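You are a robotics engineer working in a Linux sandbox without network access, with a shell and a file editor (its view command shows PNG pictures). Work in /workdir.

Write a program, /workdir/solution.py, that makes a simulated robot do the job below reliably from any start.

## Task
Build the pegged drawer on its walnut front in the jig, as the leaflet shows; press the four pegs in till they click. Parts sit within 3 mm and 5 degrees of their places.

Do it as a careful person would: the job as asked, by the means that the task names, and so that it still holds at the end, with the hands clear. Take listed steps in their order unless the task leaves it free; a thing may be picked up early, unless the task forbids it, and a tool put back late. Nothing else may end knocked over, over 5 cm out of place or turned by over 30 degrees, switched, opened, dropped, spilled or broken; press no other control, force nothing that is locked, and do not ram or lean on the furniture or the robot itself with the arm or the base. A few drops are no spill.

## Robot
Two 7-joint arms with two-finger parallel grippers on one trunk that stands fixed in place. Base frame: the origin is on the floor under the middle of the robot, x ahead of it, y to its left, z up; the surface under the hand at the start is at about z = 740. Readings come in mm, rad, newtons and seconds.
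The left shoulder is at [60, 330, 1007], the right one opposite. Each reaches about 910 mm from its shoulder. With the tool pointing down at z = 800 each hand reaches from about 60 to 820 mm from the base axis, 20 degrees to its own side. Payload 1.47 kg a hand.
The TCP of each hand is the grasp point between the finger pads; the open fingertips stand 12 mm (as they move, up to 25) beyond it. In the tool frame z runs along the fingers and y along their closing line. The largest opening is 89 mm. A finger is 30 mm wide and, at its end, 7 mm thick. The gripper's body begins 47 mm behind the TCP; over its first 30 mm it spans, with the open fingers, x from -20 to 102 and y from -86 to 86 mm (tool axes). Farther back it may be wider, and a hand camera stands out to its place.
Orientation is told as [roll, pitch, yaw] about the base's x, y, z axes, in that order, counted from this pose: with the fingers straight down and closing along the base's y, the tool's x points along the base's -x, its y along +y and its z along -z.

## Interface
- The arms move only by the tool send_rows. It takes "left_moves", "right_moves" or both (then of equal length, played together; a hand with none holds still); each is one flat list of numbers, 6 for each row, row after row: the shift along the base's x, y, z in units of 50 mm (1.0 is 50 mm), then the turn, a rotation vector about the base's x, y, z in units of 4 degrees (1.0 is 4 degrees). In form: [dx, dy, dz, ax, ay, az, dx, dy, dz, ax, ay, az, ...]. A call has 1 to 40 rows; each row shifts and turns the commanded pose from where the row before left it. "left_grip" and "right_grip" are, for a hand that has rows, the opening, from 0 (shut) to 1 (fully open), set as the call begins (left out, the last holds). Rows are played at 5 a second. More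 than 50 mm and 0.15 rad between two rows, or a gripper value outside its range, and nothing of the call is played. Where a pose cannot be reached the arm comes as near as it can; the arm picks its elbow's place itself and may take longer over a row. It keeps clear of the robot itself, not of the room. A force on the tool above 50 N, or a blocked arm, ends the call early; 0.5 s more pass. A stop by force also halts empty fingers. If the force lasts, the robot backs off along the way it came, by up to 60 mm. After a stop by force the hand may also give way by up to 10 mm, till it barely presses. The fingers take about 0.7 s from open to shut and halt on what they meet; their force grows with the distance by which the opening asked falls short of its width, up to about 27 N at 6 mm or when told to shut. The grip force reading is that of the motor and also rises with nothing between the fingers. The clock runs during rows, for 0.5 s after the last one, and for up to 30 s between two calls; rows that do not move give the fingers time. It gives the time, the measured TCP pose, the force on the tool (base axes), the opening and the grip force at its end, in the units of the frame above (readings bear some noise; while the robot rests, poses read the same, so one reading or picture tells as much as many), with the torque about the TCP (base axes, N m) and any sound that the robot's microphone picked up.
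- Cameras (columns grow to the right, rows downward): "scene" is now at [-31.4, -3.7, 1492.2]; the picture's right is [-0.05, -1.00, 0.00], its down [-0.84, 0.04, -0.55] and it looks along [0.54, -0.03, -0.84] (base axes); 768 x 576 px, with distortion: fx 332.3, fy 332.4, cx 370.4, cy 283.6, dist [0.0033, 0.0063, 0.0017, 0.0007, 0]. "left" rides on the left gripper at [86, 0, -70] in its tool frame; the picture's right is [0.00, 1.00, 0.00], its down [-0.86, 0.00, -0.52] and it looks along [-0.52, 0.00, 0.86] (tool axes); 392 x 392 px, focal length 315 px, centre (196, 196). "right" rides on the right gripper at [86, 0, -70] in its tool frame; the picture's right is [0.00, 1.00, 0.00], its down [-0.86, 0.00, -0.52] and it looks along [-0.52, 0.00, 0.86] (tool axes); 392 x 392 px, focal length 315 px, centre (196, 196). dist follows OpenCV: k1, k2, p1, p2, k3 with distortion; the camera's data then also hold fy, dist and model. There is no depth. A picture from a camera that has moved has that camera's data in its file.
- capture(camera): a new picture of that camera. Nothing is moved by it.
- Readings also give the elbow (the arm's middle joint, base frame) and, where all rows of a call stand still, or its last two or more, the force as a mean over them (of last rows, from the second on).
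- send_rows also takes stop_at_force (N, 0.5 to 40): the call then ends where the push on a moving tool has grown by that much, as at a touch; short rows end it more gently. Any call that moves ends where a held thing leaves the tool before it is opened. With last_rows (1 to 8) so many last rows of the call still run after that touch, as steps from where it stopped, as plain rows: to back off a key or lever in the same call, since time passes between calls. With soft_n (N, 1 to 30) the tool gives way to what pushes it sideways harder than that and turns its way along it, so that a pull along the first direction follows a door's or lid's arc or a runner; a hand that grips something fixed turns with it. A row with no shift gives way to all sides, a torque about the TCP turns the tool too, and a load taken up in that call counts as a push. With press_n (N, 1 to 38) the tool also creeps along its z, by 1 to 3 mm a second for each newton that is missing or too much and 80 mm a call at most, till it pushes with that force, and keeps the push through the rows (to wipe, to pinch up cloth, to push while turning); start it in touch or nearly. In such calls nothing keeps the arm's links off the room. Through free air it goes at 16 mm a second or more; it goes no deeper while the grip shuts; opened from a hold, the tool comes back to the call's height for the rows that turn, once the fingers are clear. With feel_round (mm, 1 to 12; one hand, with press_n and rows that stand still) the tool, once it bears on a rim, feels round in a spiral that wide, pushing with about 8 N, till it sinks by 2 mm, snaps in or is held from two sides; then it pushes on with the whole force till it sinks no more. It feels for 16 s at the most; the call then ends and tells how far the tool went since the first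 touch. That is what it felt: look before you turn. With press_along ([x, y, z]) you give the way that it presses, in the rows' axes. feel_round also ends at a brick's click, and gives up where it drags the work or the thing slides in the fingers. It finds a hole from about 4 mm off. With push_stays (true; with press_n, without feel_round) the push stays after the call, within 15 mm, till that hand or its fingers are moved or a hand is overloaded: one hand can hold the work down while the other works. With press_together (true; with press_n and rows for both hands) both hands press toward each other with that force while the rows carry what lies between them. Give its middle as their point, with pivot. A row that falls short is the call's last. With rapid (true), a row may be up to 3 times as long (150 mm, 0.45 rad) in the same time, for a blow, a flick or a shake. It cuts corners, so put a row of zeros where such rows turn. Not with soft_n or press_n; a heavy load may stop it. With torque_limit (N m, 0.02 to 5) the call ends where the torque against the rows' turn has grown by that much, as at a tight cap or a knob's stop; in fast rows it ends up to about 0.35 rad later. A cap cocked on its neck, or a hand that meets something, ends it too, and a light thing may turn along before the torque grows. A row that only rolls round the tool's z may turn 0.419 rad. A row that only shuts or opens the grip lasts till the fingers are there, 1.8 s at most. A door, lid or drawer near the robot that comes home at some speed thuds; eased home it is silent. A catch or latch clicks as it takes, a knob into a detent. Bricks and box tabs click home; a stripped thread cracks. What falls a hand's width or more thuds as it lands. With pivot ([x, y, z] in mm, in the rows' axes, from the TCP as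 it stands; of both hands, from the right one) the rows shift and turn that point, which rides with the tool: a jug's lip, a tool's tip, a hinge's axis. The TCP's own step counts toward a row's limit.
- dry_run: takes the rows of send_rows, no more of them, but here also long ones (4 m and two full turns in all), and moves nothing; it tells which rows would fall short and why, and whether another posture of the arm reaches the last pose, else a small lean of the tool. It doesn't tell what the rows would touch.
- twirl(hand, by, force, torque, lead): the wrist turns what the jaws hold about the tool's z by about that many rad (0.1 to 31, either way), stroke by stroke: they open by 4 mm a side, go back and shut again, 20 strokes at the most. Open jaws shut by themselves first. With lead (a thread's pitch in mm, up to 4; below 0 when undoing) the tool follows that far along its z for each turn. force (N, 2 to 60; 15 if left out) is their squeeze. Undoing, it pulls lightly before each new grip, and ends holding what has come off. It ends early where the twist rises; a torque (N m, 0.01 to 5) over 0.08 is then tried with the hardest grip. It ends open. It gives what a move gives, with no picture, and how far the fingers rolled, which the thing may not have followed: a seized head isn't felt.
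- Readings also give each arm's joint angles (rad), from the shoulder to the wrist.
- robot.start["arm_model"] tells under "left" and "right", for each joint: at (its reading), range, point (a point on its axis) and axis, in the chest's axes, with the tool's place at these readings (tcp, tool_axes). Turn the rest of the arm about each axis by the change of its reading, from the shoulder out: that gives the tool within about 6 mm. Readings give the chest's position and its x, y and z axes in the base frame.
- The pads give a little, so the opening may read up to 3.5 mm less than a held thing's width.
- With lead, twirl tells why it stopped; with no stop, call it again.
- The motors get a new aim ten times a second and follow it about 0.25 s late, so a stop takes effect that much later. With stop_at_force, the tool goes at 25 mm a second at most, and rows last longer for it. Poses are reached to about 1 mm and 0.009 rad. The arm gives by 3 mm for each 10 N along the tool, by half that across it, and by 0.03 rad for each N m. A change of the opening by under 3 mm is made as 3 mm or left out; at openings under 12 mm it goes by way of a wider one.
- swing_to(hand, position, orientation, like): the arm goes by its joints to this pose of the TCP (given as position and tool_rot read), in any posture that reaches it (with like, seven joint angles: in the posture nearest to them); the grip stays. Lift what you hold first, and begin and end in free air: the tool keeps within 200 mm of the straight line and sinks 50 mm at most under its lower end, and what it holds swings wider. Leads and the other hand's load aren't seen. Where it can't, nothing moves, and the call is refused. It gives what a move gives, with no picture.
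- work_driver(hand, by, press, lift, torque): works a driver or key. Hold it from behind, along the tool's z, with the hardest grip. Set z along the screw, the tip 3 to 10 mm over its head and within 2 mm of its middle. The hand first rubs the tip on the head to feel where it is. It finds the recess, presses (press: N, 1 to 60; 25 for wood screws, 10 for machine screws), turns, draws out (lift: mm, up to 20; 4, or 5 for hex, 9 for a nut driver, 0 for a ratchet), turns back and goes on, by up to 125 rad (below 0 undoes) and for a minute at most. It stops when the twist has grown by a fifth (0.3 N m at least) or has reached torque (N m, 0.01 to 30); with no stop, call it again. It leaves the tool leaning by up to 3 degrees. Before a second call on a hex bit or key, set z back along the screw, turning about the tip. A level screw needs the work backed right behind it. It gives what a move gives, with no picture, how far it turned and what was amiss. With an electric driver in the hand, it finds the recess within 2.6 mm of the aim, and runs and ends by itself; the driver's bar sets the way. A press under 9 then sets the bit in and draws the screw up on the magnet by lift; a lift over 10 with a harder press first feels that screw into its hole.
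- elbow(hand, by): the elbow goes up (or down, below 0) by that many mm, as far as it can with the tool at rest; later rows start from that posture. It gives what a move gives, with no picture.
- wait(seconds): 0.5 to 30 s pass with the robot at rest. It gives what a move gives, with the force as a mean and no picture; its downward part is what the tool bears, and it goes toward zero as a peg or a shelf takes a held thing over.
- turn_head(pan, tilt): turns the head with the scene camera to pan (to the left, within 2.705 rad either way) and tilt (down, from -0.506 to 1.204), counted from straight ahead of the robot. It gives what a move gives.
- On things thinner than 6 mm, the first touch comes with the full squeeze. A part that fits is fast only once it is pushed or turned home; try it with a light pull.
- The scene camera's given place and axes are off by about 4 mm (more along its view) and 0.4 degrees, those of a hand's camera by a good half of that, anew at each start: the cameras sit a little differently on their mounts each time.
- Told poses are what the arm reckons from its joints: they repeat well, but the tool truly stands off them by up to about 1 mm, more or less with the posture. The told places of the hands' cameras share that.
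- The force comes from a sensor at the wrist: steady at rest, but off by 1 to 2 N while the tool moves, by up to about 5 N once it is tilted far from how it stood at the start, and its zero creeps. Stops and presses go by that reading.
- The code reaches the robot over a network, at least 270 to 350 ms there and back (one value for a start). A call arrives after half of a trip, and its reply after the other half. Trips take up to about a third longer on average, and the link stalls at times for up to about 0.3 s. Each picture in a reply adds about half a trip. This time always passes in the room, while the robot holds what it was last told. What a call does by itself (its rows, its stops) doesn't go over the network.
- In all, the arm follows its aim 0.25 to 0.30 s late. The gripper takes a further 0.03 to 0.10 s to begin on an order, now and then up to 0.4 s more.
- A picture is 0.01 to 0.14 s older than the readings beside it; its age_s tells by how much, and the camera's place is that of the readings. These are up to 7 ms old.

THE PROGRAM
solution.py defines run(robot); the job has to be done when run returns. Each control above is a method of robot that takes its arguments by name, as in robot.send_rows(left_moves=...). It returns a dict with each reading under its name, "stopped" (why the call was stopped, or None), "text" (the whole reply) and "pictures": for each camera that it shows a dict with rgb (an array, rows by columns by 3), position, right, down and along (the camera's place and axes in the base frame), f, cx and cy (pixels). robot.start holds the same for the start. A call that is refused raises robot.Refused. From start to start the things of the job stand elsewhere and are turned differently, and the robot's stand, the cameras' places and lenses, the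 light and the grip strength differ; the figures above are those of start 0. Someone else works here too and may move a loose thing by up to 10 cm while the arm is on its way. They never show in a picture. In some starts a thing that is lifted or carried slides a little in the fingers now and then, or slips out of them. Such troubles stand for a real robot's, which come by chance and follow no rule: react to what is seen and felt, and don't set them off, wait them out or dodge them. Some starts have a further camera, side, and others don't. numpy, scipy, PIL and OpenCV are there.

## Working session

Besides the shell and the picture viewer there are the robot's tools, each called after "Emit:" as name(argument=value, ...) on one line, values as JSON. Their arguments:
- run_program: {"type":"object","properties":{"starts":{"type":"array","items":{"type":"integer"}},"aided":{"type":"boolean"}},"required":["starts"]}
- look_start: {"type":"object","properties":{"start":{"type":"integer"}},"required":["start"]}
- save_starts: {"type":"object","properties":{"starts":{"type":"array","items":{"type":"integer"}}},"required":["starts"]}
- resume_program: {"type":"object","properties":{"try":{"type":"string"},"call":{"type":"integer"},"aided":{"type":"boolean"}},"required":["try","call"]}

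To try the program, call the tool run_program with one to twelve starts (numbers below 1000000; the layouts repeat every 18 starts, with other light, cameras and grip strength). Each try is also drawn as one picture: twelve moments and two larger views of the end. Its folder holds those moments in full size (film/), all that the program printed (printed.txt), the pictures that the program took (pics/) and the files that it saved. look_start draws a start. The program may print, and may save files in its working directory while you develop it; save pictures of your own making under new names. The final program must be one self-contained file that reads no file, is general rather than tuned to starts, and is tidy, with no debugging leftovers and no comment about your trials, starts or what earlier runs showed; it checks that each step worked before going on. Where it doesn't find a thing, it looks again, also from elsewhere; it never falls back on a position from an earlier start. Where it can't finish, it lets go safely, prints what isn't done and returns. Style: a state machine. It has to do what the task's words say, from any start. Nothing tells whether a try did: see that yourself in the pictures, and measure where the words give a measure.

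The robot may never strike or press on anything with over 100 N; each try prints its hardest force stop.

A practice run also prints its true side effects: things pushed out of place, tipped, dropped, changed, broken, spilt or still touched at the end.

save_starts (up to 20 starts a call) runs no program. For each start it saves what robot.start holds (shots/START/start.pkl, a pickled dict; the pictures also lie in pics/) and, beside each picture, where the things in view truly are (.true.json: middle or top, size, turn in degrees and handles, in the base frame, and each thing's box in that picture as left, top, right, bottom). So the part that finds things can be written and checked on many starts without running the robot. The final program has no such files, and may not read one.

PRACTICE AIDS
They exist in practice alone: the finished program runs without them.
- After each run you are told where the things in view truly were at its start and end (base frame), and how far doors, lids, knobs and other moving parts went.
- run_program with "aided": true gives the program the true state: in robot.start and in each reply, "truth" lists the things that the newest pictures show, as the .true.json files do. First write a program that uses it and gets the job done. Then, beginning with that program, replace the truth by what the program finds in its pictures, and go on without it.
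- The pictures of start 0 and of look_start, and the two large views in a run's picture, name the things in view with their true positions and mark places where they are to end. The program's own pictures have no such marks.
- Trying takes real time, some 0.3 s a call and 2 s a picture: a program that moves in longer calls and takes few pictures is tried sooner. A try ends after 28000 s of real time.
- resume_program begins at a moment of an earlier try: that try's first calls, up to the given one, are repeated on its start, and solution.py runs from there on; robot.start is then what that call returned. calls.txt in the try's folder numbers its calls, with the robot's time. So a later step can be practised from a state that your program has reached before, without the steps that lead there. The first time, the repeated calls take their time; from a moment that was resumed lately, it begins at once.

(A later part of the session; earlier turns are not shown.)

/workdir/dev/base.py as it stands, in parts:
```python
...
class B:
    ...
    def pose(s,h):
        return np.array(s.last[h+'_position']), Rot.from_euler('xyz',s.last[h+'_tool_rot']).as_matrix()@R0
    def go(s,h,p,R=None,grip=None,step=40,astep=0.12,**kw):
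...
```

View /workdir/tmp/a.png

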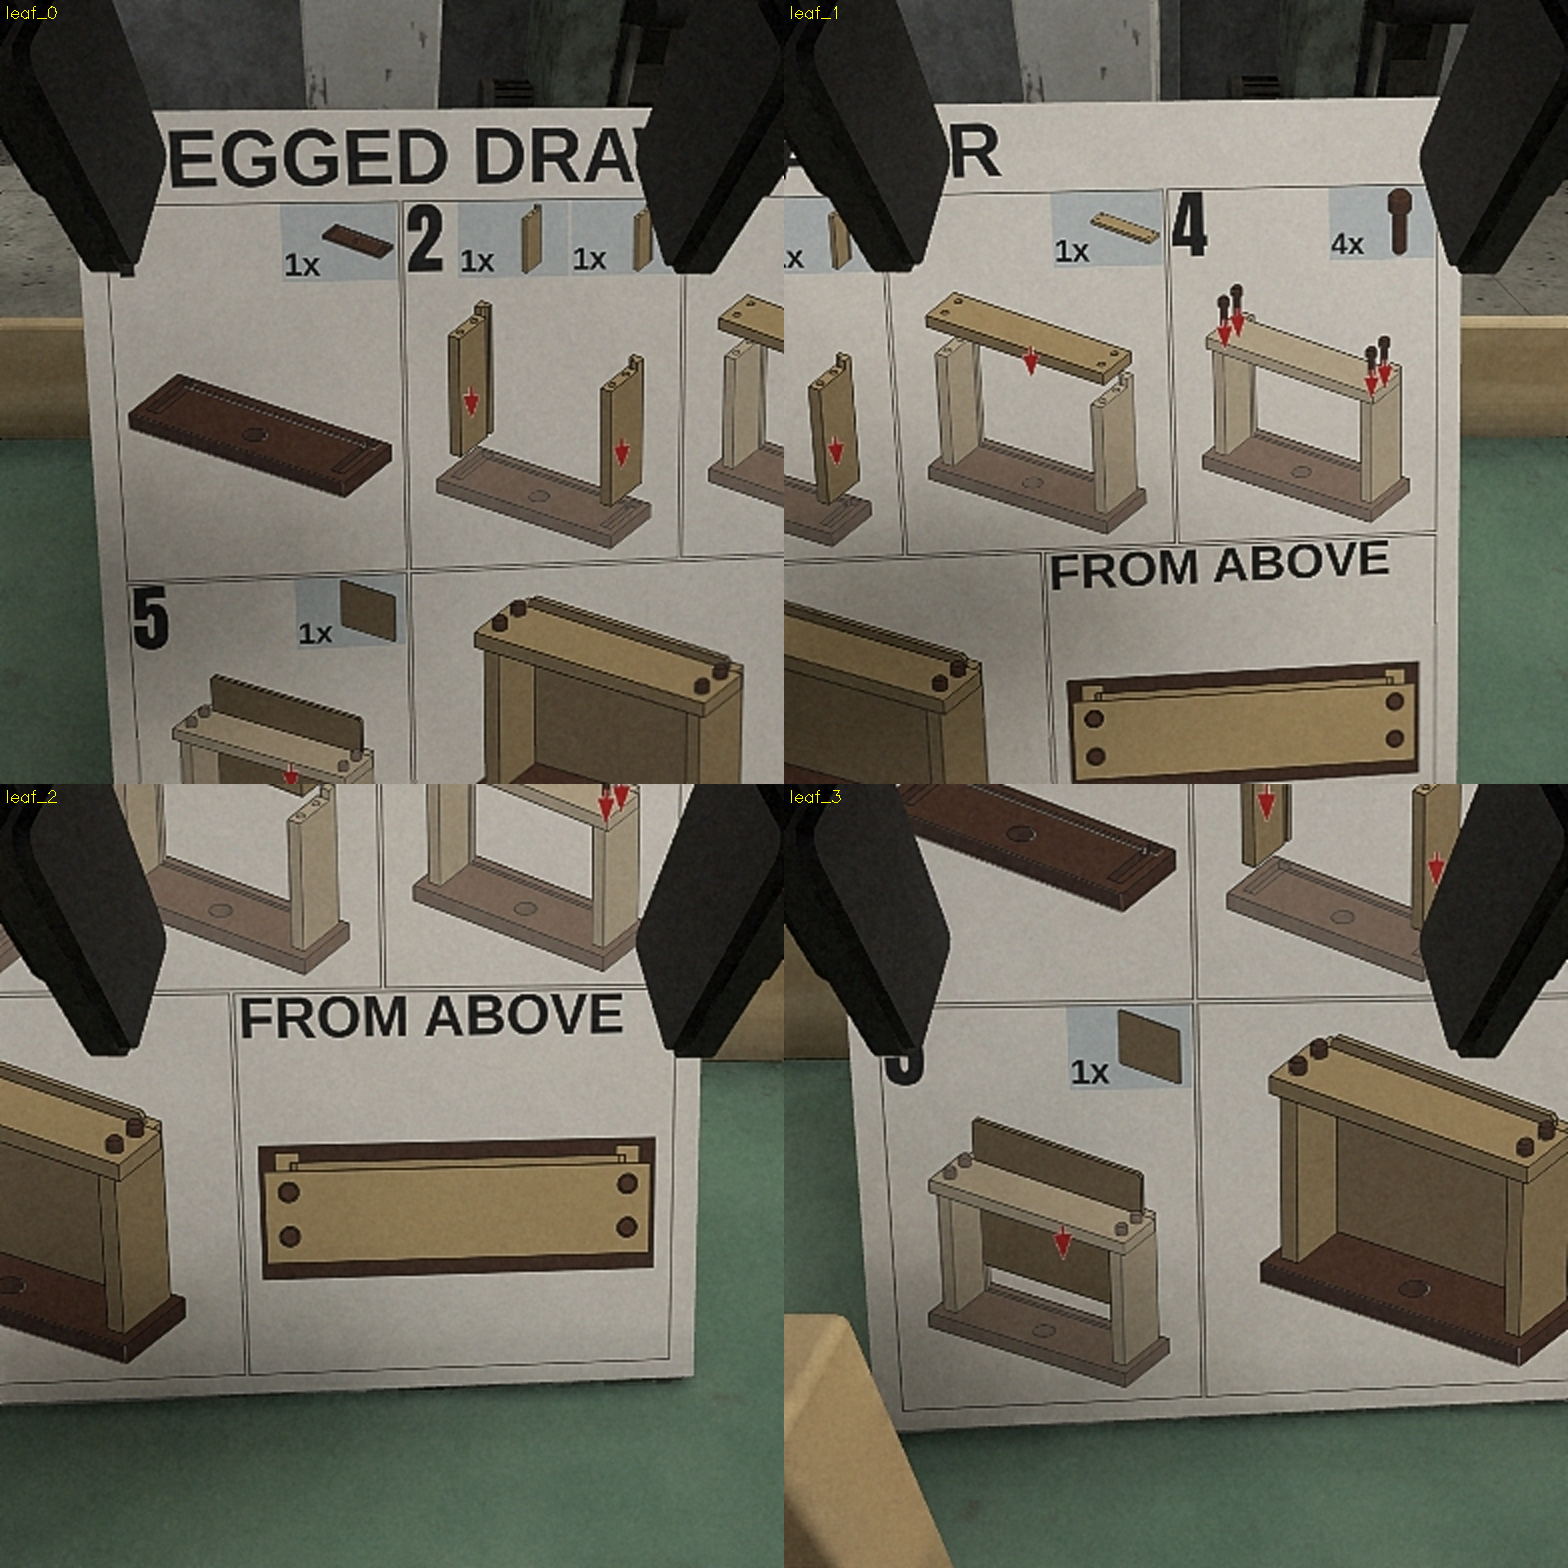

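View /workdir/tmp/b.png

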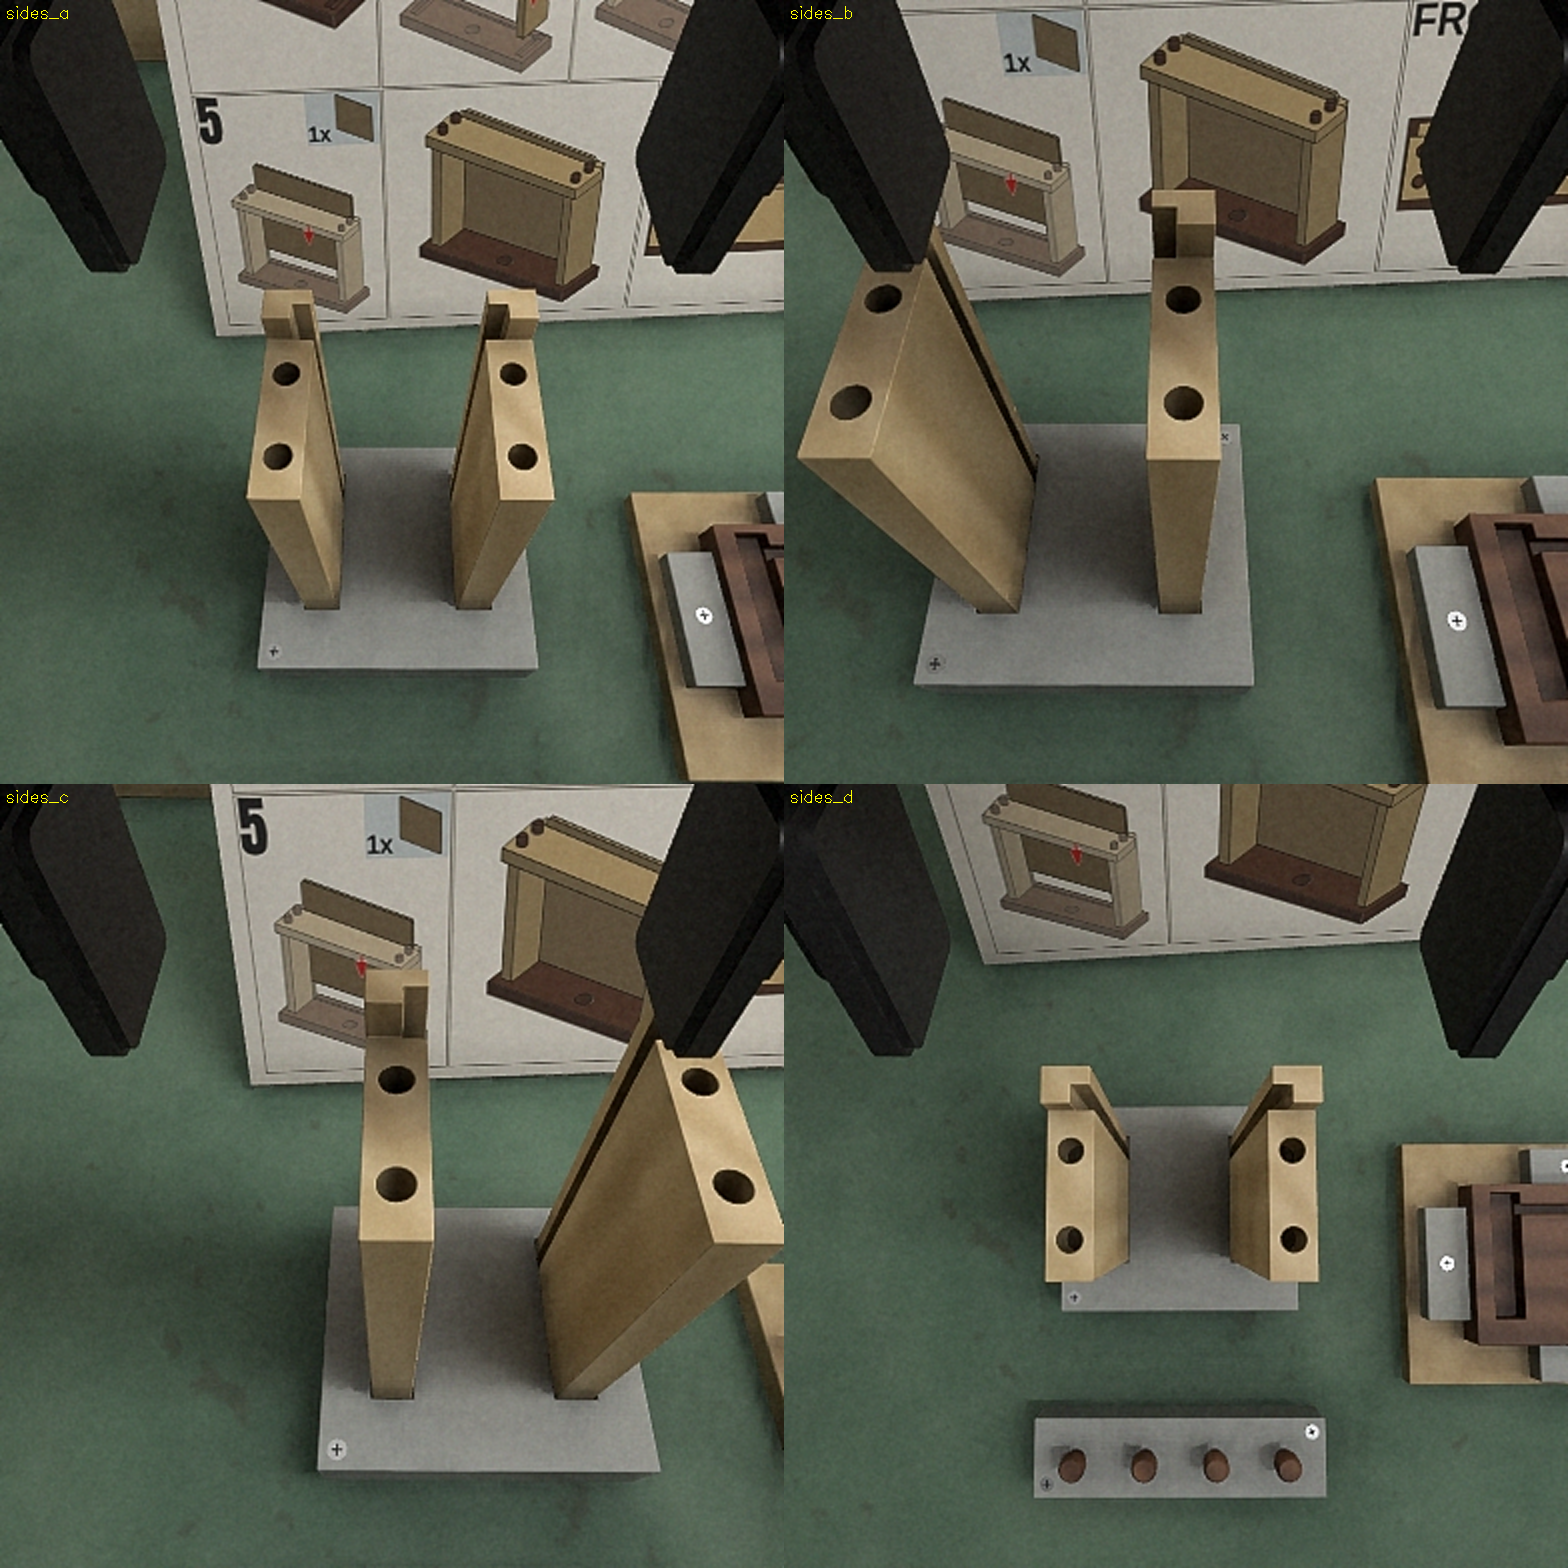

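View /workdir/tmp/c.png

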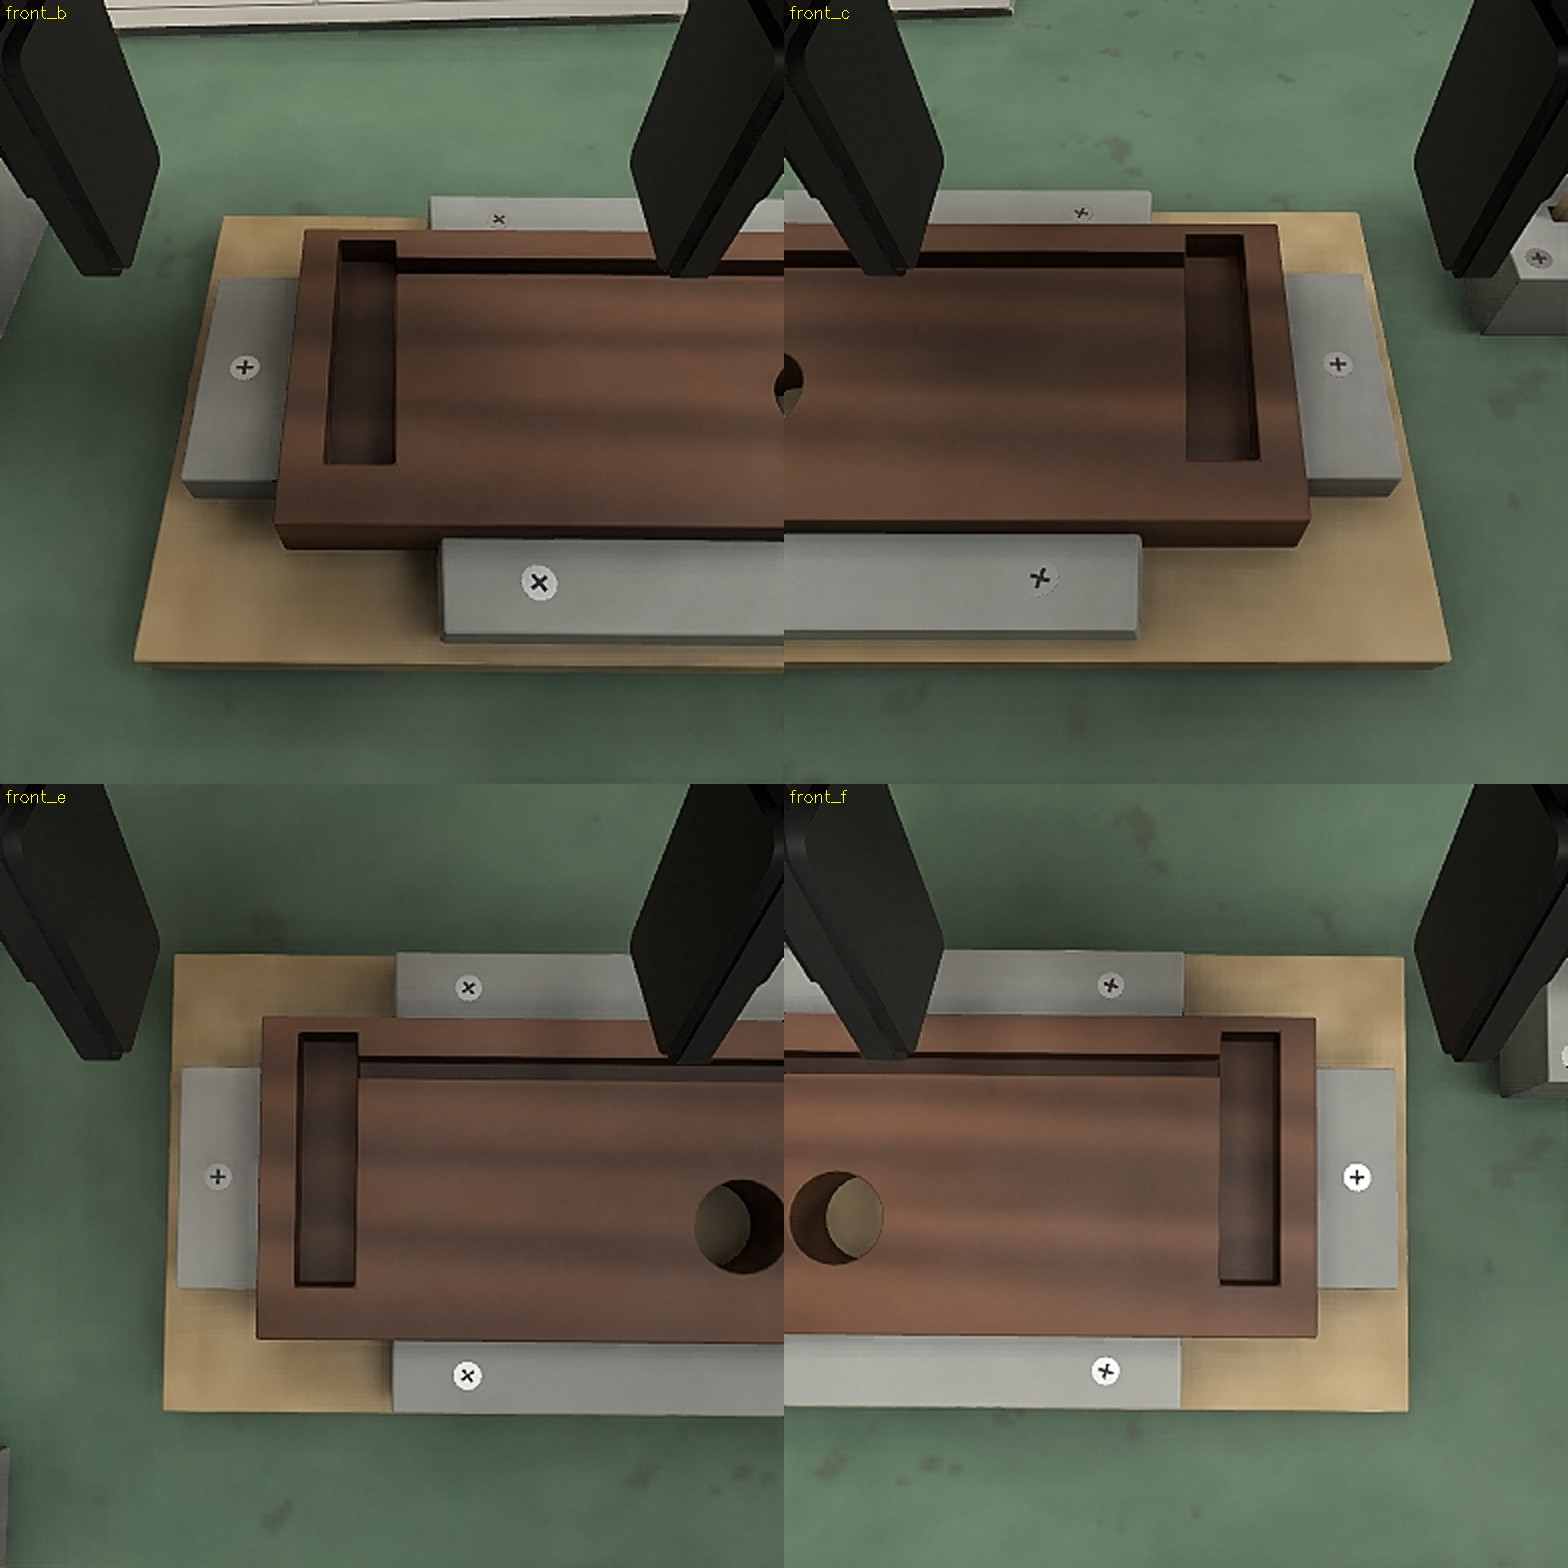

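View /workdir/tmp/d.png

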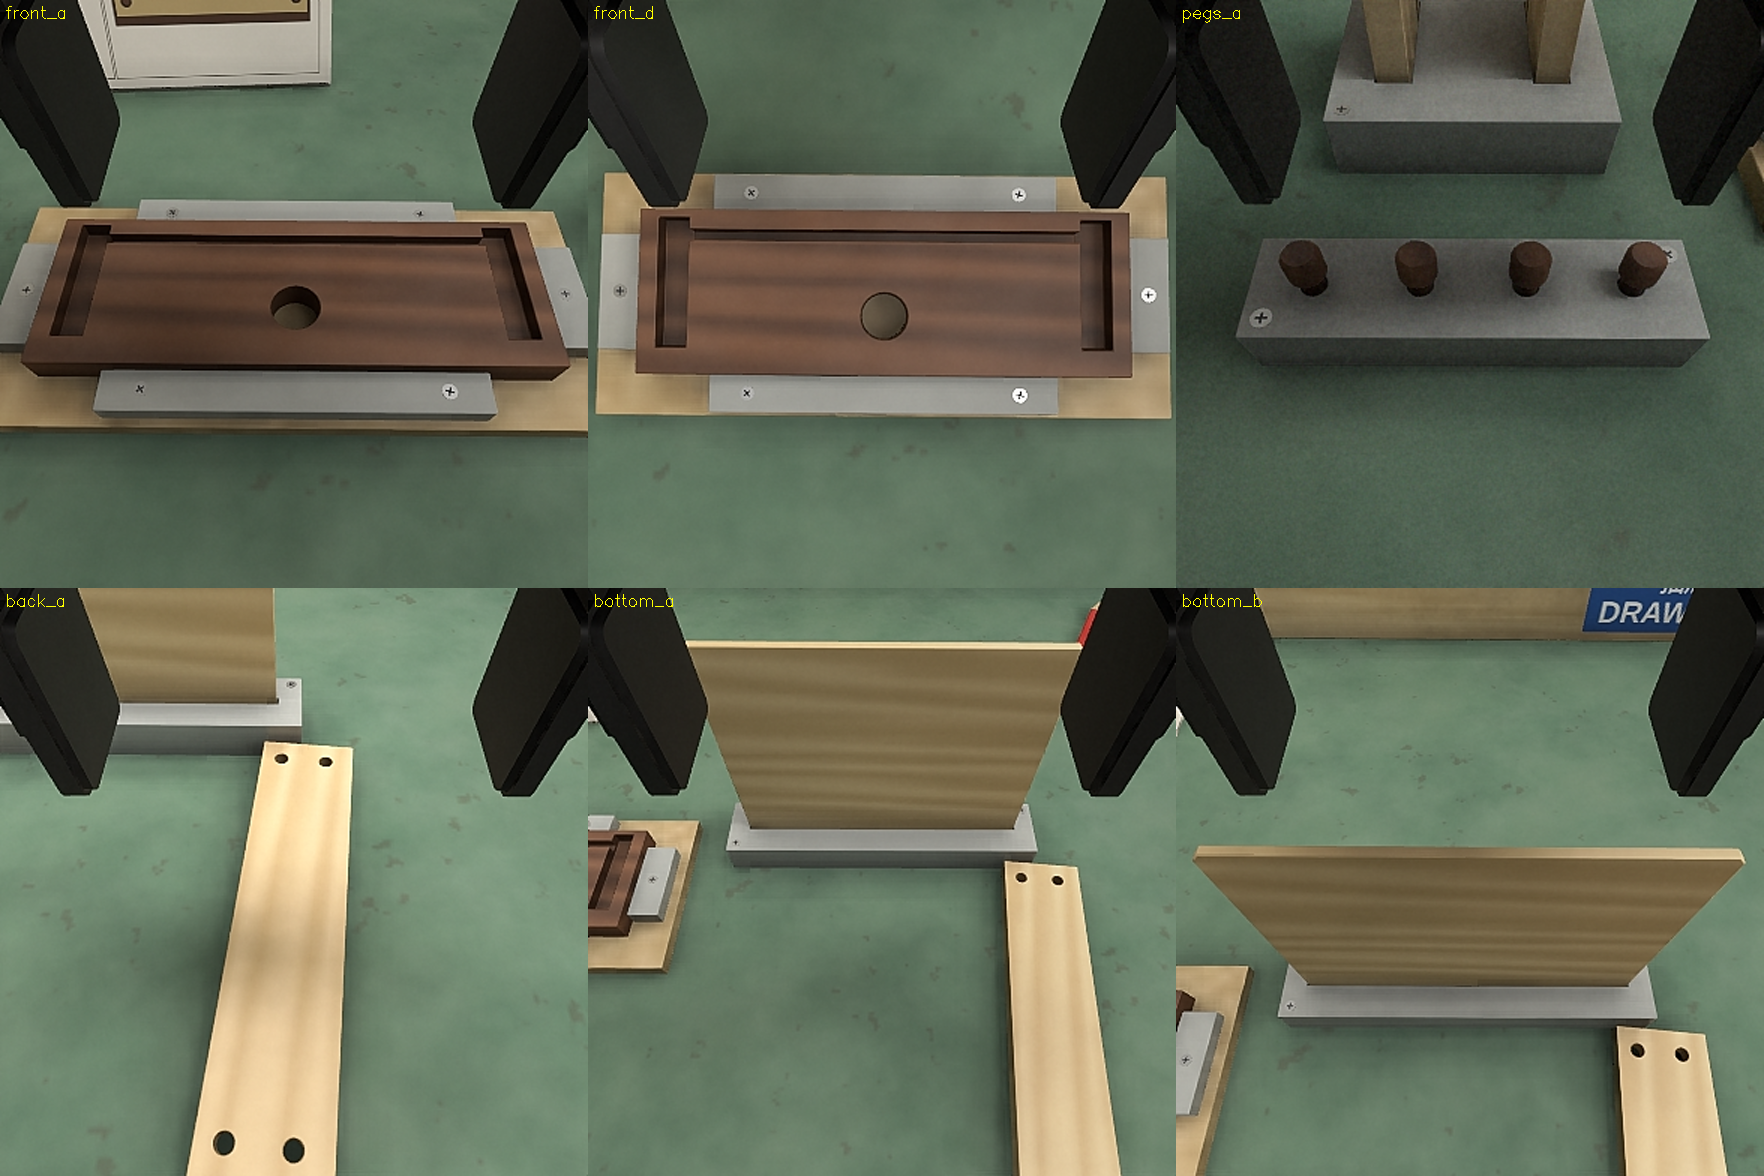

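```bash
cd /workdir; cat > dev/geo.py <<'EOF'
import numpy as np,pickle,cv2
def load(f):
    d=pickle.load(open(f,'rb')); return d.get('pic',d)
def proj(p,X):
    X=np.asarray(X,float)-p['position']
    x=X@p['right'];y=X@p['down'];z=X@p['along']
    return np.stack([p['cx']+p['f']*x/z,p['cy']+p.get('fy',p['f'])*y/z],-1)
def back(p,uv,z):
    uv=np.asarray(uv,float)
    d=p['along']+np.multiply.outer((uv[...,0]-p['cx'])/p['f'],p['right'])+np.multiply.outer((uv[...,1]-p['cy'])/p['f'],p['down'])
    t=(z-p['position'][2])/d[...,2]
    return p['position']+d*t[...,None]
def ortho(p,c,hx,hy,z,s=8,grid=10):
    xs=c[0]+hx-np.arange(int(2*hx*s))/s; ys=c[1]+hy-np.arange(int(2*hy*s))/s
    X=np.stack(np.broadcast_arrays(xs[:,None],ys[None,:],z),-1)
    uv=(proj(p,X)-0.5).astype(np.float32)
    im=cv2.remap(p['rgb'][:,:,::-1],uv[...,0],uv[...,1],cv2.INTER_CUBIC)
    if grid:
        for x in np.arange(-hx,hx+1):
            if x%grid==0:
                r=int((hx-x)*s); cv2.line(im,(0,r),(14,r),(0,255,255),1); cv2.putText(im,str(int(x)),(16,r+4),0,0.4,(0,255,255))
        for y in np.arange(-hy,hy+1):
            if y%grid==0:
                r=int((hy-y)*s); cv2.line(im,(r,0),(r,14),(0,255,255),1); cv2.putText(im,str(int(y)),(r-8,26),0,0.4,(0,255,255))
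    return im
def edges(p,a,b,w=2,thr=4,n=None):
    """gradient peaks along the world line a-b, averaged across +-w"""
    a=np.array(a,float);b=np.array(b,float);L=np.linalg.norm(b-a);d=(b-a)/L
    n=np.cross(d,[0,0,1]) if n is None else np.array(n,float)
    t=np.arange(0,L,0.05);X=a+t[:,None,None]*d+np.linspace(-w,w,21)[None,:,None]*n
    uv=(proj(p,X)-0.5).astype(np.float32)
    v=cv2.remap(p['rgb'].astype(np.float32),uv[...,0],uv[...,1],cv2.INTER_CUBIC).mean(1)
    from scipy.ndimage import gaussian_filter1d as g
    gr=np.linalg.norm(g(v,6,axis=0,order=1),axis=1)*20
    sg=np.sign(g(v.sum(1),6,order=1))
    k=np.argmax(abs(d))
    return [(round(float((a+t[i]*d)[k]),2),int(gr[i]*sg[i])) for i in range(1,len(t)-1) if gr[i]>thr and gr[i]>=gr[i-1] and gr[i]>gr[i+1]]
EOF
cat > tmp/m.py <<'EOF'
import sys; sys.path.insert(0,'dev')
from geo import *
R='runs/004_start3/'
for n in 'bcdef':
    p=load(R+f'front_{n}.pkl'); print(n,p['position'])
    if n in 'bde':
        print(' y',edges(p,[440,85,770],[440,135,770],5,8)); print(' x',edges(p,[380,107,770],[480,107,770],3,8))
        print(' x',edges(p,[380,90,770],[480,90,770],3,8))
    if n in 'cdf':
        print(' y',edges(p,[440,-135,770],[440,-85,770],5,8)); print(' x',edges(p,[380,-107,770],[480,-107,770],3,8))
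        print(' x',edges(p,[380,-90,770],[480,-90,770],3,8))
    if n=='d': print(edges(p,[380,0,770],[480,0,770],1,8),edges(p,[419,-30,770],[419,30,770],1,8))
p=load(R+'sides_d.pkl')
for z in [903,905,907,917]:
  print(z)
  for y in (315,245):
    print(' x',edges(p,[420,y,z],[510,y,z],1,15)); print(' y',edges(p,[458,y-15,z],[458,y+15,z],4,15))
for n,y in (('b',245),('c',315)):
  p=load(R+f'sides_{n}.pkl');print(n)
  for z in [903,905,907,917]:
    print(z,' x',edges(p,[420,y,z],[510,y,z],1,15)); print(' y',edges(p,[458,y-15,z],[458,y+15,z],4,15))
EOF
python3 tmp/m.py
```

```text
b [345.1  98.8 896.8]
 y [(97.85, -46), (99.1, 12), (112.55, -15), (113.95, 70), (122.95, -21), (123.75, 40), (126.8, 8)]
 x [(380.5, -9), (382.6, -9), (383.3, 14), (384.1, -132), (384.9, 19), (386.3, 10), (389.65, 41), (403.1, -53), (403.95, 10), (462.55, -42), (469.55, -16), (470.6, 143), (471.65, -21), (473.45, -25), (474.5, 105), (476.05, -15), (478.2, 9), (479.45, -47)]
 x [(383.95, -13), (386.55, -30), (387.5, 9), (389.4, 57), (457.25, 17), (458.35, -130), (459.45, 11), (463.0, -13), (464.05, 128), (465.55, -14), (473.5, -9), (474.5, 41), (479.1, -11)]
c [344.4 -98.6 894.6]
 y [(-129.35, -8), (-126.8, -109), (-125.9, 19), (-117.25, -82), (-115.25, 18), (-102.0, -11), (-101.15, 56)]
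 x [(382.55, 19), (383.35, -143), (384.3, 10), (389.1, 74), (390.2, -8), (402.15, -42), (402.85, 12), (460.55, 16), (461.6, -66), (463.05, 8), (468.85, -12), (470.2, 136), (471.25, -37), (473.05, -50), (474.1, 208), (475.1, -31), (478.7, -106), (479.65, 19)]
 x [(381.3, -8), (383.4, -29), (384.6, -9), (386.2, -122), (387.05, 18), (389.2, 78), (456.85, 9), (458.05, -95), (459.25, 8), (462.7, -13), (463.75, 120), (464.85, -13), (473.15, -38), (474.2, 168), (475.3, -14), (478.75, -8)]
d [ 4.1790e+02 -3.0000e-01  1.0109e+03]
 y [(97.45, 11), (98.45, -61), (99.45, 17), (109.05, 13), (110.25, -60), (111.65, 9), (113.5, -24), (114.5, 165), (115.5, -53), (122.8, -24), (123.95, 110), (125.4, -11)]
 x [(388.2, 23), (389.4, -82), (390.75, 25), (401.7, 30), (402.85, -124), (404.25, 78), (405.25, -12), (458.6, -12), (461.55, -8), (467.95, -57), (470.0, 116), (471.2, -26), (472.4, -8), (473.85, 77), (474.95, -195), (475.95, 20), (477.15, 10), (478.1, -20)]
 x [(386.7, 8), (387.45, -11), (388.2, 38), (389.15, -131), (390.1, 44), (418.85, 9), (434.3, -8), (456.2, 11), (457.75, -82), (458.85, 21), (460.75, 12), (461.95, -65), (463.75, 110), (465.05, -23), (473.25, -11), (474.2, 20), (475.3, -8), (476.5, 8)]
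 y [(-128.65, 27), (-127.6, -129), (-126.3, 17), (-119.4, 23), (-117.9, -129), (-116.65, 20), (-114.8, -8), (-113.2, 57), (-109.0, 10), (-102.65, -10), (-101.6, 57), (-100.55, -13)]
 x [(384.75, -9), (386.95, 21), (387.9, -125), (388.9, 61), (401.5, -120), (402.95, 83), (404.05, -16), (465.05, 11), (466.7, -72), (468.35, 139), (470.0, -13), (471.25, -18), (472.8, 93), (474.5, -101), (476.25, -13), (477.6, -104), (478.75, 10)]
 x [(384.7, -8), (386.9, 13), (387.9, -113), (388.9, 57), (454.85, 12), (456.3, -48), (457.55, 9), (459.5, 13), (461.05, -80), (462.65, 134), (463.85, -30), (471.75, -13), (472.9, 108), (473.85, -30), (474.65, 14)]
[(382.5, -12), (384.25, -10), (385.45, -16), (387.5, 17), (388.5, -161), (389.45, 73), (405.55, 9), (406.65, -97), (408.05, 36), (428.6, 9), (430.1, -113), (431.1, 157), (432.15, -19), (455.55, 19), (457.1, -58), (458.2, 15), (460.1, 15), (461.6, -74), (463.25, 129), (464.45, -22), (472.5, -17), (473.55, 93), (474.7, -11), (479.55, 8)] [(-15.15, 22), (-13.85, -130), (-12.55, 105), (-11.6, -20), (8.5, 21), (9.45, -100), (10.7, 79), (12.0, -13)]
e [422.8  89.2 934.8]
 y [(97.2, 12), (98.05, -112), (98.85, 35), (112.8, -45), (114.35, 109), (115.15, -18), (123.1, -29), (123.9, 86), (130.9, 8)]
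 x [(388.2, 13), (389.0, -138), (389.75, 53), (401.4, 11), (402.5, -121), (404.0, 71), (466.9, -56), (468.75, -11), (469.6, 156), (470.45, -25), (473.8, 26)]
 x [(385.9, -9), (388.8, -38), (389.65, 36), (456.1, 11), (457.2, -65), (458.1, 14), (460.35, 8), (461.35, -65), (463.25, 145), (464.2, -10), (473.35, -18), (474.1, 12)]
f [422.1 -89.6 935.8]
 y [(-128.9, -11), (-127.85, 13), (-126.9, -103), (-125.8, 28), (-118.3, 16), (-117.2, -161), (-116.2, 18), (-115.1, 50), (-101.95, -13), (-101.1, 58)]
 x [(384.8, -15), (387.75, 28), (388.6, -174), (389.35, 81), (402.0, -136), (403.6, 101), (404.8, -8), (466.55, -68), (468.35, -18), (469.2, 143), (470.25, -14), (472.55, -16), (473.5, 125), (474.45, -22), (475.35, 8)]
 x [(383.55, -9), (386.6, -12), (387.8, 29), (388.6, -171), (389.4, 60), (418.4, -8), (456.0, 12), (457.15, -86), (458.1, 16), (460.2, 8), (461.1, -62), (462.35, -10), (463.2, 147), (464.15, -15), (472.7, -21), (473.5, 79), (474.45, -9), (475.3, 9), (477.6, 9)]
903
 x [(424.05, 105), (428.0, -18), (428.8, 31), (429.8, -30), (433.35, 47), (441.05, 39), (442.0, -264), (443.25, 15), (444.05, -15), (448.75, 21), (450.8, 234), (451.75, -38), (469.75, 41), (470.75, -325), (471.9, 25), (475.5, 23), (478.2, -39), (479.2, 278), (480.25, -37), (488.25, -98), (490.85, 57), (495.85, -29), (496.95, 110), (497.9, -24), (501.95, 31), (502.95, -189), (503.85, 26)]
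 y [(307.25, 93), (308.1, -27), (321.55, 28), (322.6, -280), (323.6, 29)]
 x [(424.1, 129), (432.15, -15), (433.15, 54), (441.05, 19), (442.35, -252), (450.15, 237), (451.4, -39), (469.65, 31), (471.05, -237), (476.2, 20), (478.8, 213), (479.9, -33), (487.1, 26), (488.1, -211), (489.25, 27), (492.2, -16), (495.55, -16), (496.65, 315), (497.6, -66), (501.75, 33), (502.7, -159)]
 y [(234.65, -22), (235.7, 158), (237.0, -24), (250.0, 33), (250.95, -192)]
905
 x [(424.3, 105), (429.9, -24), (433.5, 47), (441.1, 39), (442.1, -256), (443.4, 18), (448.65, 20), (450.75, 227), (451.7, -39), (469.55, 42), (470.55, -322), (471.7, 33), (474.75, 20), (477.9, -36), (478.9, 276), (479.9, -40), (487.9, -105), (490.35, 82), (495.4, -21), (496.45, 75), (497.4, -18), (501.4, 30), (502.4, -191), (503.3, 27)]
 y [(307.0, 93), (307.85, -27), (321.15, 28), (322.2, -280), (323.2, 29)]
 x [(424.35, 130), (432.3, -15), (433.3, 56), (440.95, 21), (442.35, -263), (450.3, 263), (451.4, -47), (469.4, 40), (470.65, -243), (472.05, 20), (474.8, 17), (478.6, 240), (479.65, -33), (486.7, 25), (487.7, -201), (488.85, 19), (491.9, -19), (496.15, 307), (497.1, -64), (501.25, 34), (502.2, -159)]
 y [(235.1, -21), (236.2, 159), (237.4, -24), (250.3, 33), (251.25, -192)]
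907
 x [(424.55, 107), (429.9, -19), (433.7, 43), (441.2, 36), (442.2, -234), (443.6, 21), (448.6, 21), (449.45, -27), (450.65, 213), (451.65, -38), (469.35, 45), (470.35, -306), (471.55, 34), (473.9, 18), (477.5, -25), (478.55, 262), (479.6, -44), (487.5, -107), (489.9, 108), (491.05, -15), (495.95, 41), (500.9, 29), (501.85, -194), (502.8, 29)]
 y [(306.7, 93), (307.6, -26), (320.75, 28), (321.8, -281), (322.8, 29)]
 x [(424.6, 131), (432.4, -16), (433.45, 57), (441.0, 24), (442.35, -261), (444.05, -18), (450.4, 296), (451.4, -54), (469.15, 50), (470.25, -269), (471.65, 24), (474.5, 20), (477.2, -15), (478.3, 253), (479.45, -30), (486.35, 24), (487.35, -190), (491.5, -22), (495.65, 296), (496.65, -61), (500.7, 34), (501.65, -160)]
 y [(235.55, -21), (236.65, 159), (237.85, -24), (250.6, 33), (251.55, -192)]
917
 x [(425.95, 40), (427.2, -15), (433.35, -18), (434.25, 167), (441.95, 18), (443.15, -150), (450.0, 143), (451.2, -19), (468.45, 15), (469.85, -131), (476.45, 145), (477.9, -24), (485.5, -92), (487.75, 155), (488.9, -22), (498.25, 21), (499.15, -205), (500.1, 30)]
 y [(305.45, 93), (306.25, -25), (318.7, 27), (319.75, -282), (320.7, 28)]
 x [(425.85, 54), (433.1, -24), (434.05, 127), (441.4, 20), (442.75, -268), (448.8, -23), (450.2, 262), (451.3, -45), (468.1, 43), (469.3, -270), (470.6, 17), (475.55, -15), (476.8, 247), (477.95, -23), (485.35, -144), (487.75, 146), (488.7, -24), (493.3, 78), (494.25, -15), (498.0, 36), (498.95, -161)]
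 y [(237.85, -20), (238.9, 164), (240.05, -24), (252.1, 31), (253.05, -193)]
b
903  x [(433.8, -24), (434.7, 192), (442.9, 22), (444.0, -332), (445.1, 22), (452.5, 262), (453.4, -43), (471.9, 36), (472.9, -199), (481.45, 162), (482.4, -35), (490.9, -33), (502.7, 101), (503.75, -24), (509.15, 29)]
 y [(236.5, 130), (237.3, -23), (251.95, -114)]
905  x [(432.85, -24), (433.75, 192), (441.8, 22), (442.9, -333), (443.95, 22), (451.25, 262), (452.15, -42), (470.35, 36), (471.3, -201), (479.7, 163), (480.65, -35), (489.0, -33), (500.6, 102), (501.6, -24), (506.9, 29)]
 y [(236.6, 125), (237.4, -23), (251.8, -108)]
907  x [(431.9, -23), (432.8, 193), (440.7, 21), (441.8, -334), (442.85, 22), (450.0, 263), (450.9, -41), (468.75, 36), (469.7, -204), (477.95, 164), (478.9, -34), (487.1, -34), (498.5, 103), (499.5, -24), (504.7, 29)]
 y [(236.0, -15), (236.75, 115), (237.6, -19), (251.7, -101)]
917  x [(427.2, -20), (428.1, 198), (435.25, 21), (436.3, -340), (437.3, 20), (443.8, 272), (444.65, -38), (460.85, 33), (461.75, -214), (469.25, 167), (470.15, -32), (477.6, -37), (488.0, 108), (488.95, -23), (493.7, 29), (498.6, 53), (499.55, -231), (500.65, 46), (501.5, 43)]
 y [(237.6, 62), (251.1, -41)]
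c
903  x [(434.45, 155), (442.6, 41), (443.5, -361), (444.55, 21), (452.15, 229), (453.25, -28), (471.65, 22), (472.6, -226), (481.15, 176), (482.15, -36), (491.05, -58), (502.6, 85)]
 y [(306.55, 130), (307.45, -19), (322.0, -139), (322.8, 21)]
905  x [(433.5, 156), (441.45, 40), (442.4, -362), (443.4, 21), (450.9, 231), (452.0, -27), (470.05, 22), (471.0, -227), (479.4, 178), (480.35, -35), (489.15, -58), (500.45, 86)]
 y [(306.75, 113), (307.6, -18), (321.9, -122), (322.65, 21)]
907  x [(432.5, 158), (440.35, 40), (441.25, -362), (442.3, 21), (449.65, 233), (450.7, -27), (468.45, 21), (469.4, -229), (477.65, 178), (478.6, -35), (487.2, -59), (498.35, 87)]
 y [(306.9, 99), (307.75, -16), (321.75, -107)]
917  x [(427.7, 164), (434.8, 37), (435.7, -369), (436.7, 18), (443.3, 244), (444.35, -25), (460.4, 21), (461.3, -238), (468.8, 183), (469.75, -34), (477.55, -60), (487.7, 92), (499.2, -63), (500.7, 55), (501.8, -39), (504.4, 43), (507.3, 21), (508.65, -128)]
 y [(307.7, 78), (321.15, -78), (321.75, 25)]
```

```bash
cd /workdir; cat > dev/base.py <<'EOF'
import numpy as np, pickle, time
from scipy.spatial.transform import Rotation as Rot
R0=np.diag([-1.,1,-1])
def rpy(r,p,y): return Rot.from_euler('xyz',[r,p,y],degrees=True).as_matrix()@R0
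class B:
    def __init__(s,robot):
        s.r=robot; s.last=robot.start; s.n=0; s.shots=[]
        s.cmd={h:s.pose(h) for h in ('left','right')}
    def pose(s,h):
        return np.array(s.last[h+'_position']), Rot.from_euler('xyz',s.last[h+'_tool_rot']).as_matrix()@R0
    def show(s,h,tag=''):
        L=s.last;p,R=s.pose(h)
        print(tag,h[0],'cmd',np.round(s.cmd[h][0],1),'err',np.round(p-s.cmd[h][0],1),np.round(Rot.from_matrix(R@s.cmd[h][1].T).as_rotvec()*1000).astype(int),'F',L[h+'_wrist_force'],'M',L[h+'_moment'],'w',L[h+'_width'],L[h+'_gripper_force'],'t',L['clock'],L['stopped'] or '',[ (k,v) for k,v in L.items() if 'sound' in k or 'hear' in k] or '')
    def go(s,h,p=None,R=None,grip=None,step=40,astep=0.12,still=0,**kw):
        p0,Ra=s.cmd[h]
        if R is None: R=Ra
        if p is None: p=p0
        d=np.array(p,float)-p0; rv=Rot.from_matrix(R@Ra.T).as_rotvec()
        n=int(max(1,np.ceil(np.linalg.norm(d)/step),np.ceil(np.linalg.norm(rv)/astep)))
        rows=[list(d/n/50)+list(np.degrees(rv)/n/4)]*n+[[0]*6]*still
        s.cmd[h]=(np.array(p,float),R)
        while rows:
            a={h+'_moves':[float(v) for r in rows[:40] for v in r]}; rows=rows[40:]
            if grip is not None: a[h+'_grip']=grip
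            s.last=s.r.send_rows(**a,**kw)
            if s.last['stopped']: break
        s.show(h)
        if s.last['stopped'] or 'press_n' in kw or 'soft_n' in kw: s.cmd[h]=s.pose(h)
        return s.last
    def by(s,h,d,**kw): return s.go(h,s.cmd[h][0]+d,**kw)
    def wait(s,h,t=0.5):
        s.last=s.r.wait(seconds=t); s.show(h,'wait')
    def shot(s,c,name):
        r=s.r.capture(camera=c)
        p=r['pictures'][c]
        pickle.dump(dict(pic=p,read={k:v for k,v in s.last.items() if k!='pictures'},truth=r.get('truth')),open(f'{name}.pkl','wb'))
        return r
    def lookat(s,h,target,dist,tilt,az=0):
        """camera looks at target from dist; tilt= angle of view from the vertical, az = heading"""
        R=rpy(0,-(tilt-31.1),az)
        along=R@np.array([-0.517,0,0.856])
        cam=np.array(target)-dist*along
        return cam-R@np.array([86,0,-70.]),R
EOF
cat dev/base.py > solution.py; cat >> solution.py <<'EOF'
def run(robot):
    b=B(robot)
    D=rpy(0,0,0)
    b.go('left',[330,334,1000],D); b.wait('left');b.wait('left',2)
    b.go('left',[330,334,830],D,grip=0.3); b.wait('left');b.wait('left',2)
    for d in [[.3,0,0]]*4+[[-.3,0,0]]*4+[[0,.3,0]]*4+[[0,-.3,0]]*4+[[0,0,0]]*3:
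        b.by('left',d)
    b.shot('left','peg_pre')
    b.go('left',[330,334,783],step=10,stop_at_force=5)
    b.go('left',grip=0,still=3); b.shot('left','peg_grip')
    b.go('left',[330,334,830],step=10); b.shot('left','peg_up')
    b.go('left',[330,334,1000])
    b.go('left',[330,60,1000],rpy(0,0,-60))
    b.go('right',[330,-250,1050],D)
    b.go('right',*b.lookat('right',[330,60,985],150,80,90)); b.shot('right','peg_side')
    b.go('right',[330,-250,1050],D)
    b.go('left',[330,334,1000],D)
    b.go('left',[330,334,815],D,still=2)
    b.go('left',[330,334,780],step=2,stop_at_force=4)
    b.go('left',grip=0.3,still=3)
    b.go('left',[330,334,1000],D,grip=0.3); b.go('left',grip=1)
    b.go('right',[330,-425,1000],rpy(0,0,-5))
    b.go('right',*b.lookat('right',[330,-425,755],280,3,-5));b.shot('right','back_top')
    b.go('right',[330,-425,850],rpy(0,0,-5))
    b.go('right',[330,-425,757],step=10,stop_at_force=5)
    b.go('right',grip=0,still=3); b.shot('right','back_grip')
    b.go('right',[330,-425,800],step=10,still=3); b.shot('right','back_up')
    b.go('right',[330,-425,1050])
    b.go('right',[400,-150,1100],rpy(70,0,0));
    b.go('left',*b.lookat('left',[400,-140,1095],300,90,-90)); b.shot('left','back_under'); b.shot('scene','sc')
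    b.go('left',*b.lookat('left',[490,-140,1095],170,90,-90)); b.shot('left','back_under1')
    b.go('left',*b.lookat('left',[310,-140,1095],170,90,-90)); b.shot('left','back_under2')
    b.go('right',[400,-150,1100],rpy(20,0,0)); b.shot('left','back_under3')
    b.go('right',[400,-150,1100],rpy(0,0,0)); b.shot('left','back_under4')
EOF
```

```text
(no output)
```

Emit:
run_program(starts=[3], aided=true)

```text
start 3: the program ran to its end; ended at 111 s after 65 calls; force stops 0; side effects: none; picture: runs/005_start3/film.png
truly, at the start (base frame, mm): left maple side middle [465.0, 315.0, 832.0], turned -90.0 degrees; right maple side middle [465.0, 245.0, 831.0], turned -90.0 degrees; housed maple back middle [330.0, -425.0, 748.0], turned -5.0 degrees; sliding plywood bottom middle [478.0, -310.0, 835.0], turned -90.0 degrees; button peg middle [330.0, 334.0, 763.0], turned -90.0 degrees; button peg middle [330.0, 298.0, 763.0], turned -90.0 degrees; button peg middle [330.0, 262.0, 763.0], turned -90.0 degrees; button peg middle [330.0, 226.0, 763.0], turned -90.0 degrees; grooved drawer front middle [430.0, 0.0, 761.0], turned -90.0 degrees; leaflet middle [712.0, 189.0, 873.0], turned -87.0 degrees
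truly, at the end (base frame, mm): left maple side middle [465.0, 315.0, 832.0], turned -90.0 degrees; right maple side middle [465.0, 245.0, 831.0], turned -90.0 degrees; housed maple back middle [329.0, -426.0, 748.0], turned -5.0 degrees; sliding plywood bottom middle [478.0, -310.0, 835.0], turned -90.0 degrees; button peg middle [330.0, 334.0, 763.0], turned -90.0 degrees; button peg middle [330.0, 298.0, 763.0], turned -90.0 degrees; button peg middle [330.0, 262.0, 763.0], turned -90.0 degrees; button peg middle [330.0, 226.0, 763.0], turned -90.0 degrees; grooved drawer front middle [430.0, 0.0, 761.0], turned -90.0 degrees
0.2, -0.1, -0.2] M [0.01, -0.03, 0.01] w 12.8 27.8 t 59.5  
 l cmd [330. 334. 815.] err [0.  0.  0.4] [-5 -4 -5] F [-0.1, 0.1, -0.2] M [-0.02, -0.01, 0.0] w 12.8 28.0 t 61.8  
 l cmd [330. 334. 780.] err [0.1 0.2 9. ] [-3 -4 -4] F [-0.1, 0.3, 0.5] M [-0.02, -0.01, 0.0] w 12.8 27.9 t 65.8 stopped in row 16 (left hand): the force on the tool changed by as much as was asked; the commanded pose now lies on the row's line, as far along as the tool got 
 l cmd [330.1 334.2 789. ] err [-0.1 -0.1  0. ] [0 0 0] F [-0.2, 0.2, 0.0] M [-0.04, -0.03, 0.01] w 26.4 0.0 t 67.7  
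 l cmd [ 330.  334. 1000.] err [-0.3  0.1  0.1] [-3  0  5] F [0.0, 0.3, -0.6] M [-0.05, -0.02, 0.01] w 26.4 0.1 t 69.8  
 l cmd [ 330.  334. 1000.] err [0.  0.2 0. ] [-3  2  5] F [-0.1, 0.5, -0.4] M [-0.07, -0.02, 0.01] w 88.8 0.0 t 71.4  
 r cmd [ 330. -425. 1000.] err [ 0.5  1.2 -0.4] [ 5 -2  0] F [-0.2, -0.1, 0.5] M [0.02, -0.02, 0.0] w 88.8 0.0 t 74.1  
 r cmd [ 358.  -427.4  932.4] err [0.  0.9 0.3] [-4 -1 -3] F [0.2, 0.6, 0.3] M [-0.04, 0.01, 0.04] w 88.8 0.1 t 75.9  
 r cmd [ 330. -425.  850.] err [0.2 0.4 0.6] [ 0  2 -4] F [-0.1, 0.1, -0.5] M [-0.01, -0.02, 0.01] w 88.8 0.1 t 79.1  
 r cmd [ 330. -425.  757.] err [ 0.2  0.4 -0.1] [ 0  2 -4] F [0.0, -0.1, -0.3] M [0.01, 0.0, 0.02] w 88.8 0.1 t 83.8  
 r cmd [ 330. -425.  757.] err [0.7 0.7 3.9] [ 2 -2 -4] F [0.8, 0.4, 10.0] M [0.06, 0.17, -0.01] w 57.6 27.8 t 85.8  
 r cmd [ 330. -425.  800.] err [ 0.2  1.  -0.5] [ 0 -5 -2] F [0.2, 0.0, -0.1] M [-0.01, 0.05, 0.0] w 0.0 20.2 t 88.2 stopped in row 6 (right hand): the held thing left the tool; the commanded pose is now the measured one 
 r cmd [ 330. -425. 1050.] err [-0.2  0.4 -0.1] [-2  2 -2] F [0.2, -0.7, 0.2] M [0.11, 0.03, 0.0] w 0.0 20.9 t 91.8  
 r cmd [ 400. -150. 1100.] err [-0.3  0.2  0. ] [0 2 4] F [-1.6, 0.8, -1.7] M [0.33, -0.14, -0.2] w 0.0 20.9 t 94.9  
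 l cmd [ 400.    55.6 1132.3] err [ -6.2  24.1 -10. ] [ 72  77 126] F [0.1, 0.6, -0.1] M [-0.06, 0.0, -0.01] w 88.8 0.0 t 99.6  
 l cmd [ 490.   -74.4 1132.4] err [-43.4  72.   -8.5] [ 77  78 132] F [-0.3, 0.1, -0.1] M [-0.03, -0.04, 0.04] w 88.8 0.1 t 102.2  
 l cmd [ 310.   -74.4 1132.4] err [-41.4  71.3  -9.1] [ 75  82 133] F [0.3, 0.2, -0.1] M [-0.03, 0.01, -0.01] w 88.8 0.1 t 105.3  
 r cmd [ 400. -150. 1100.] err [ 0.2  0.4 -0.2] [ 5 -2  0] F [-0.5, 0.1, -0.5] M [0.03, -0.08, -0.02] w 0.0 21.2 t 108.3  
 r cmd [ 400. -150. 1100.] err [ 0.   0.3 -0.2] [ 3 -2  0] F [0.0, -0.6, -0.4] M [0.08, -0.01, 0.01] w 0.0 20.6 t 110.4
```

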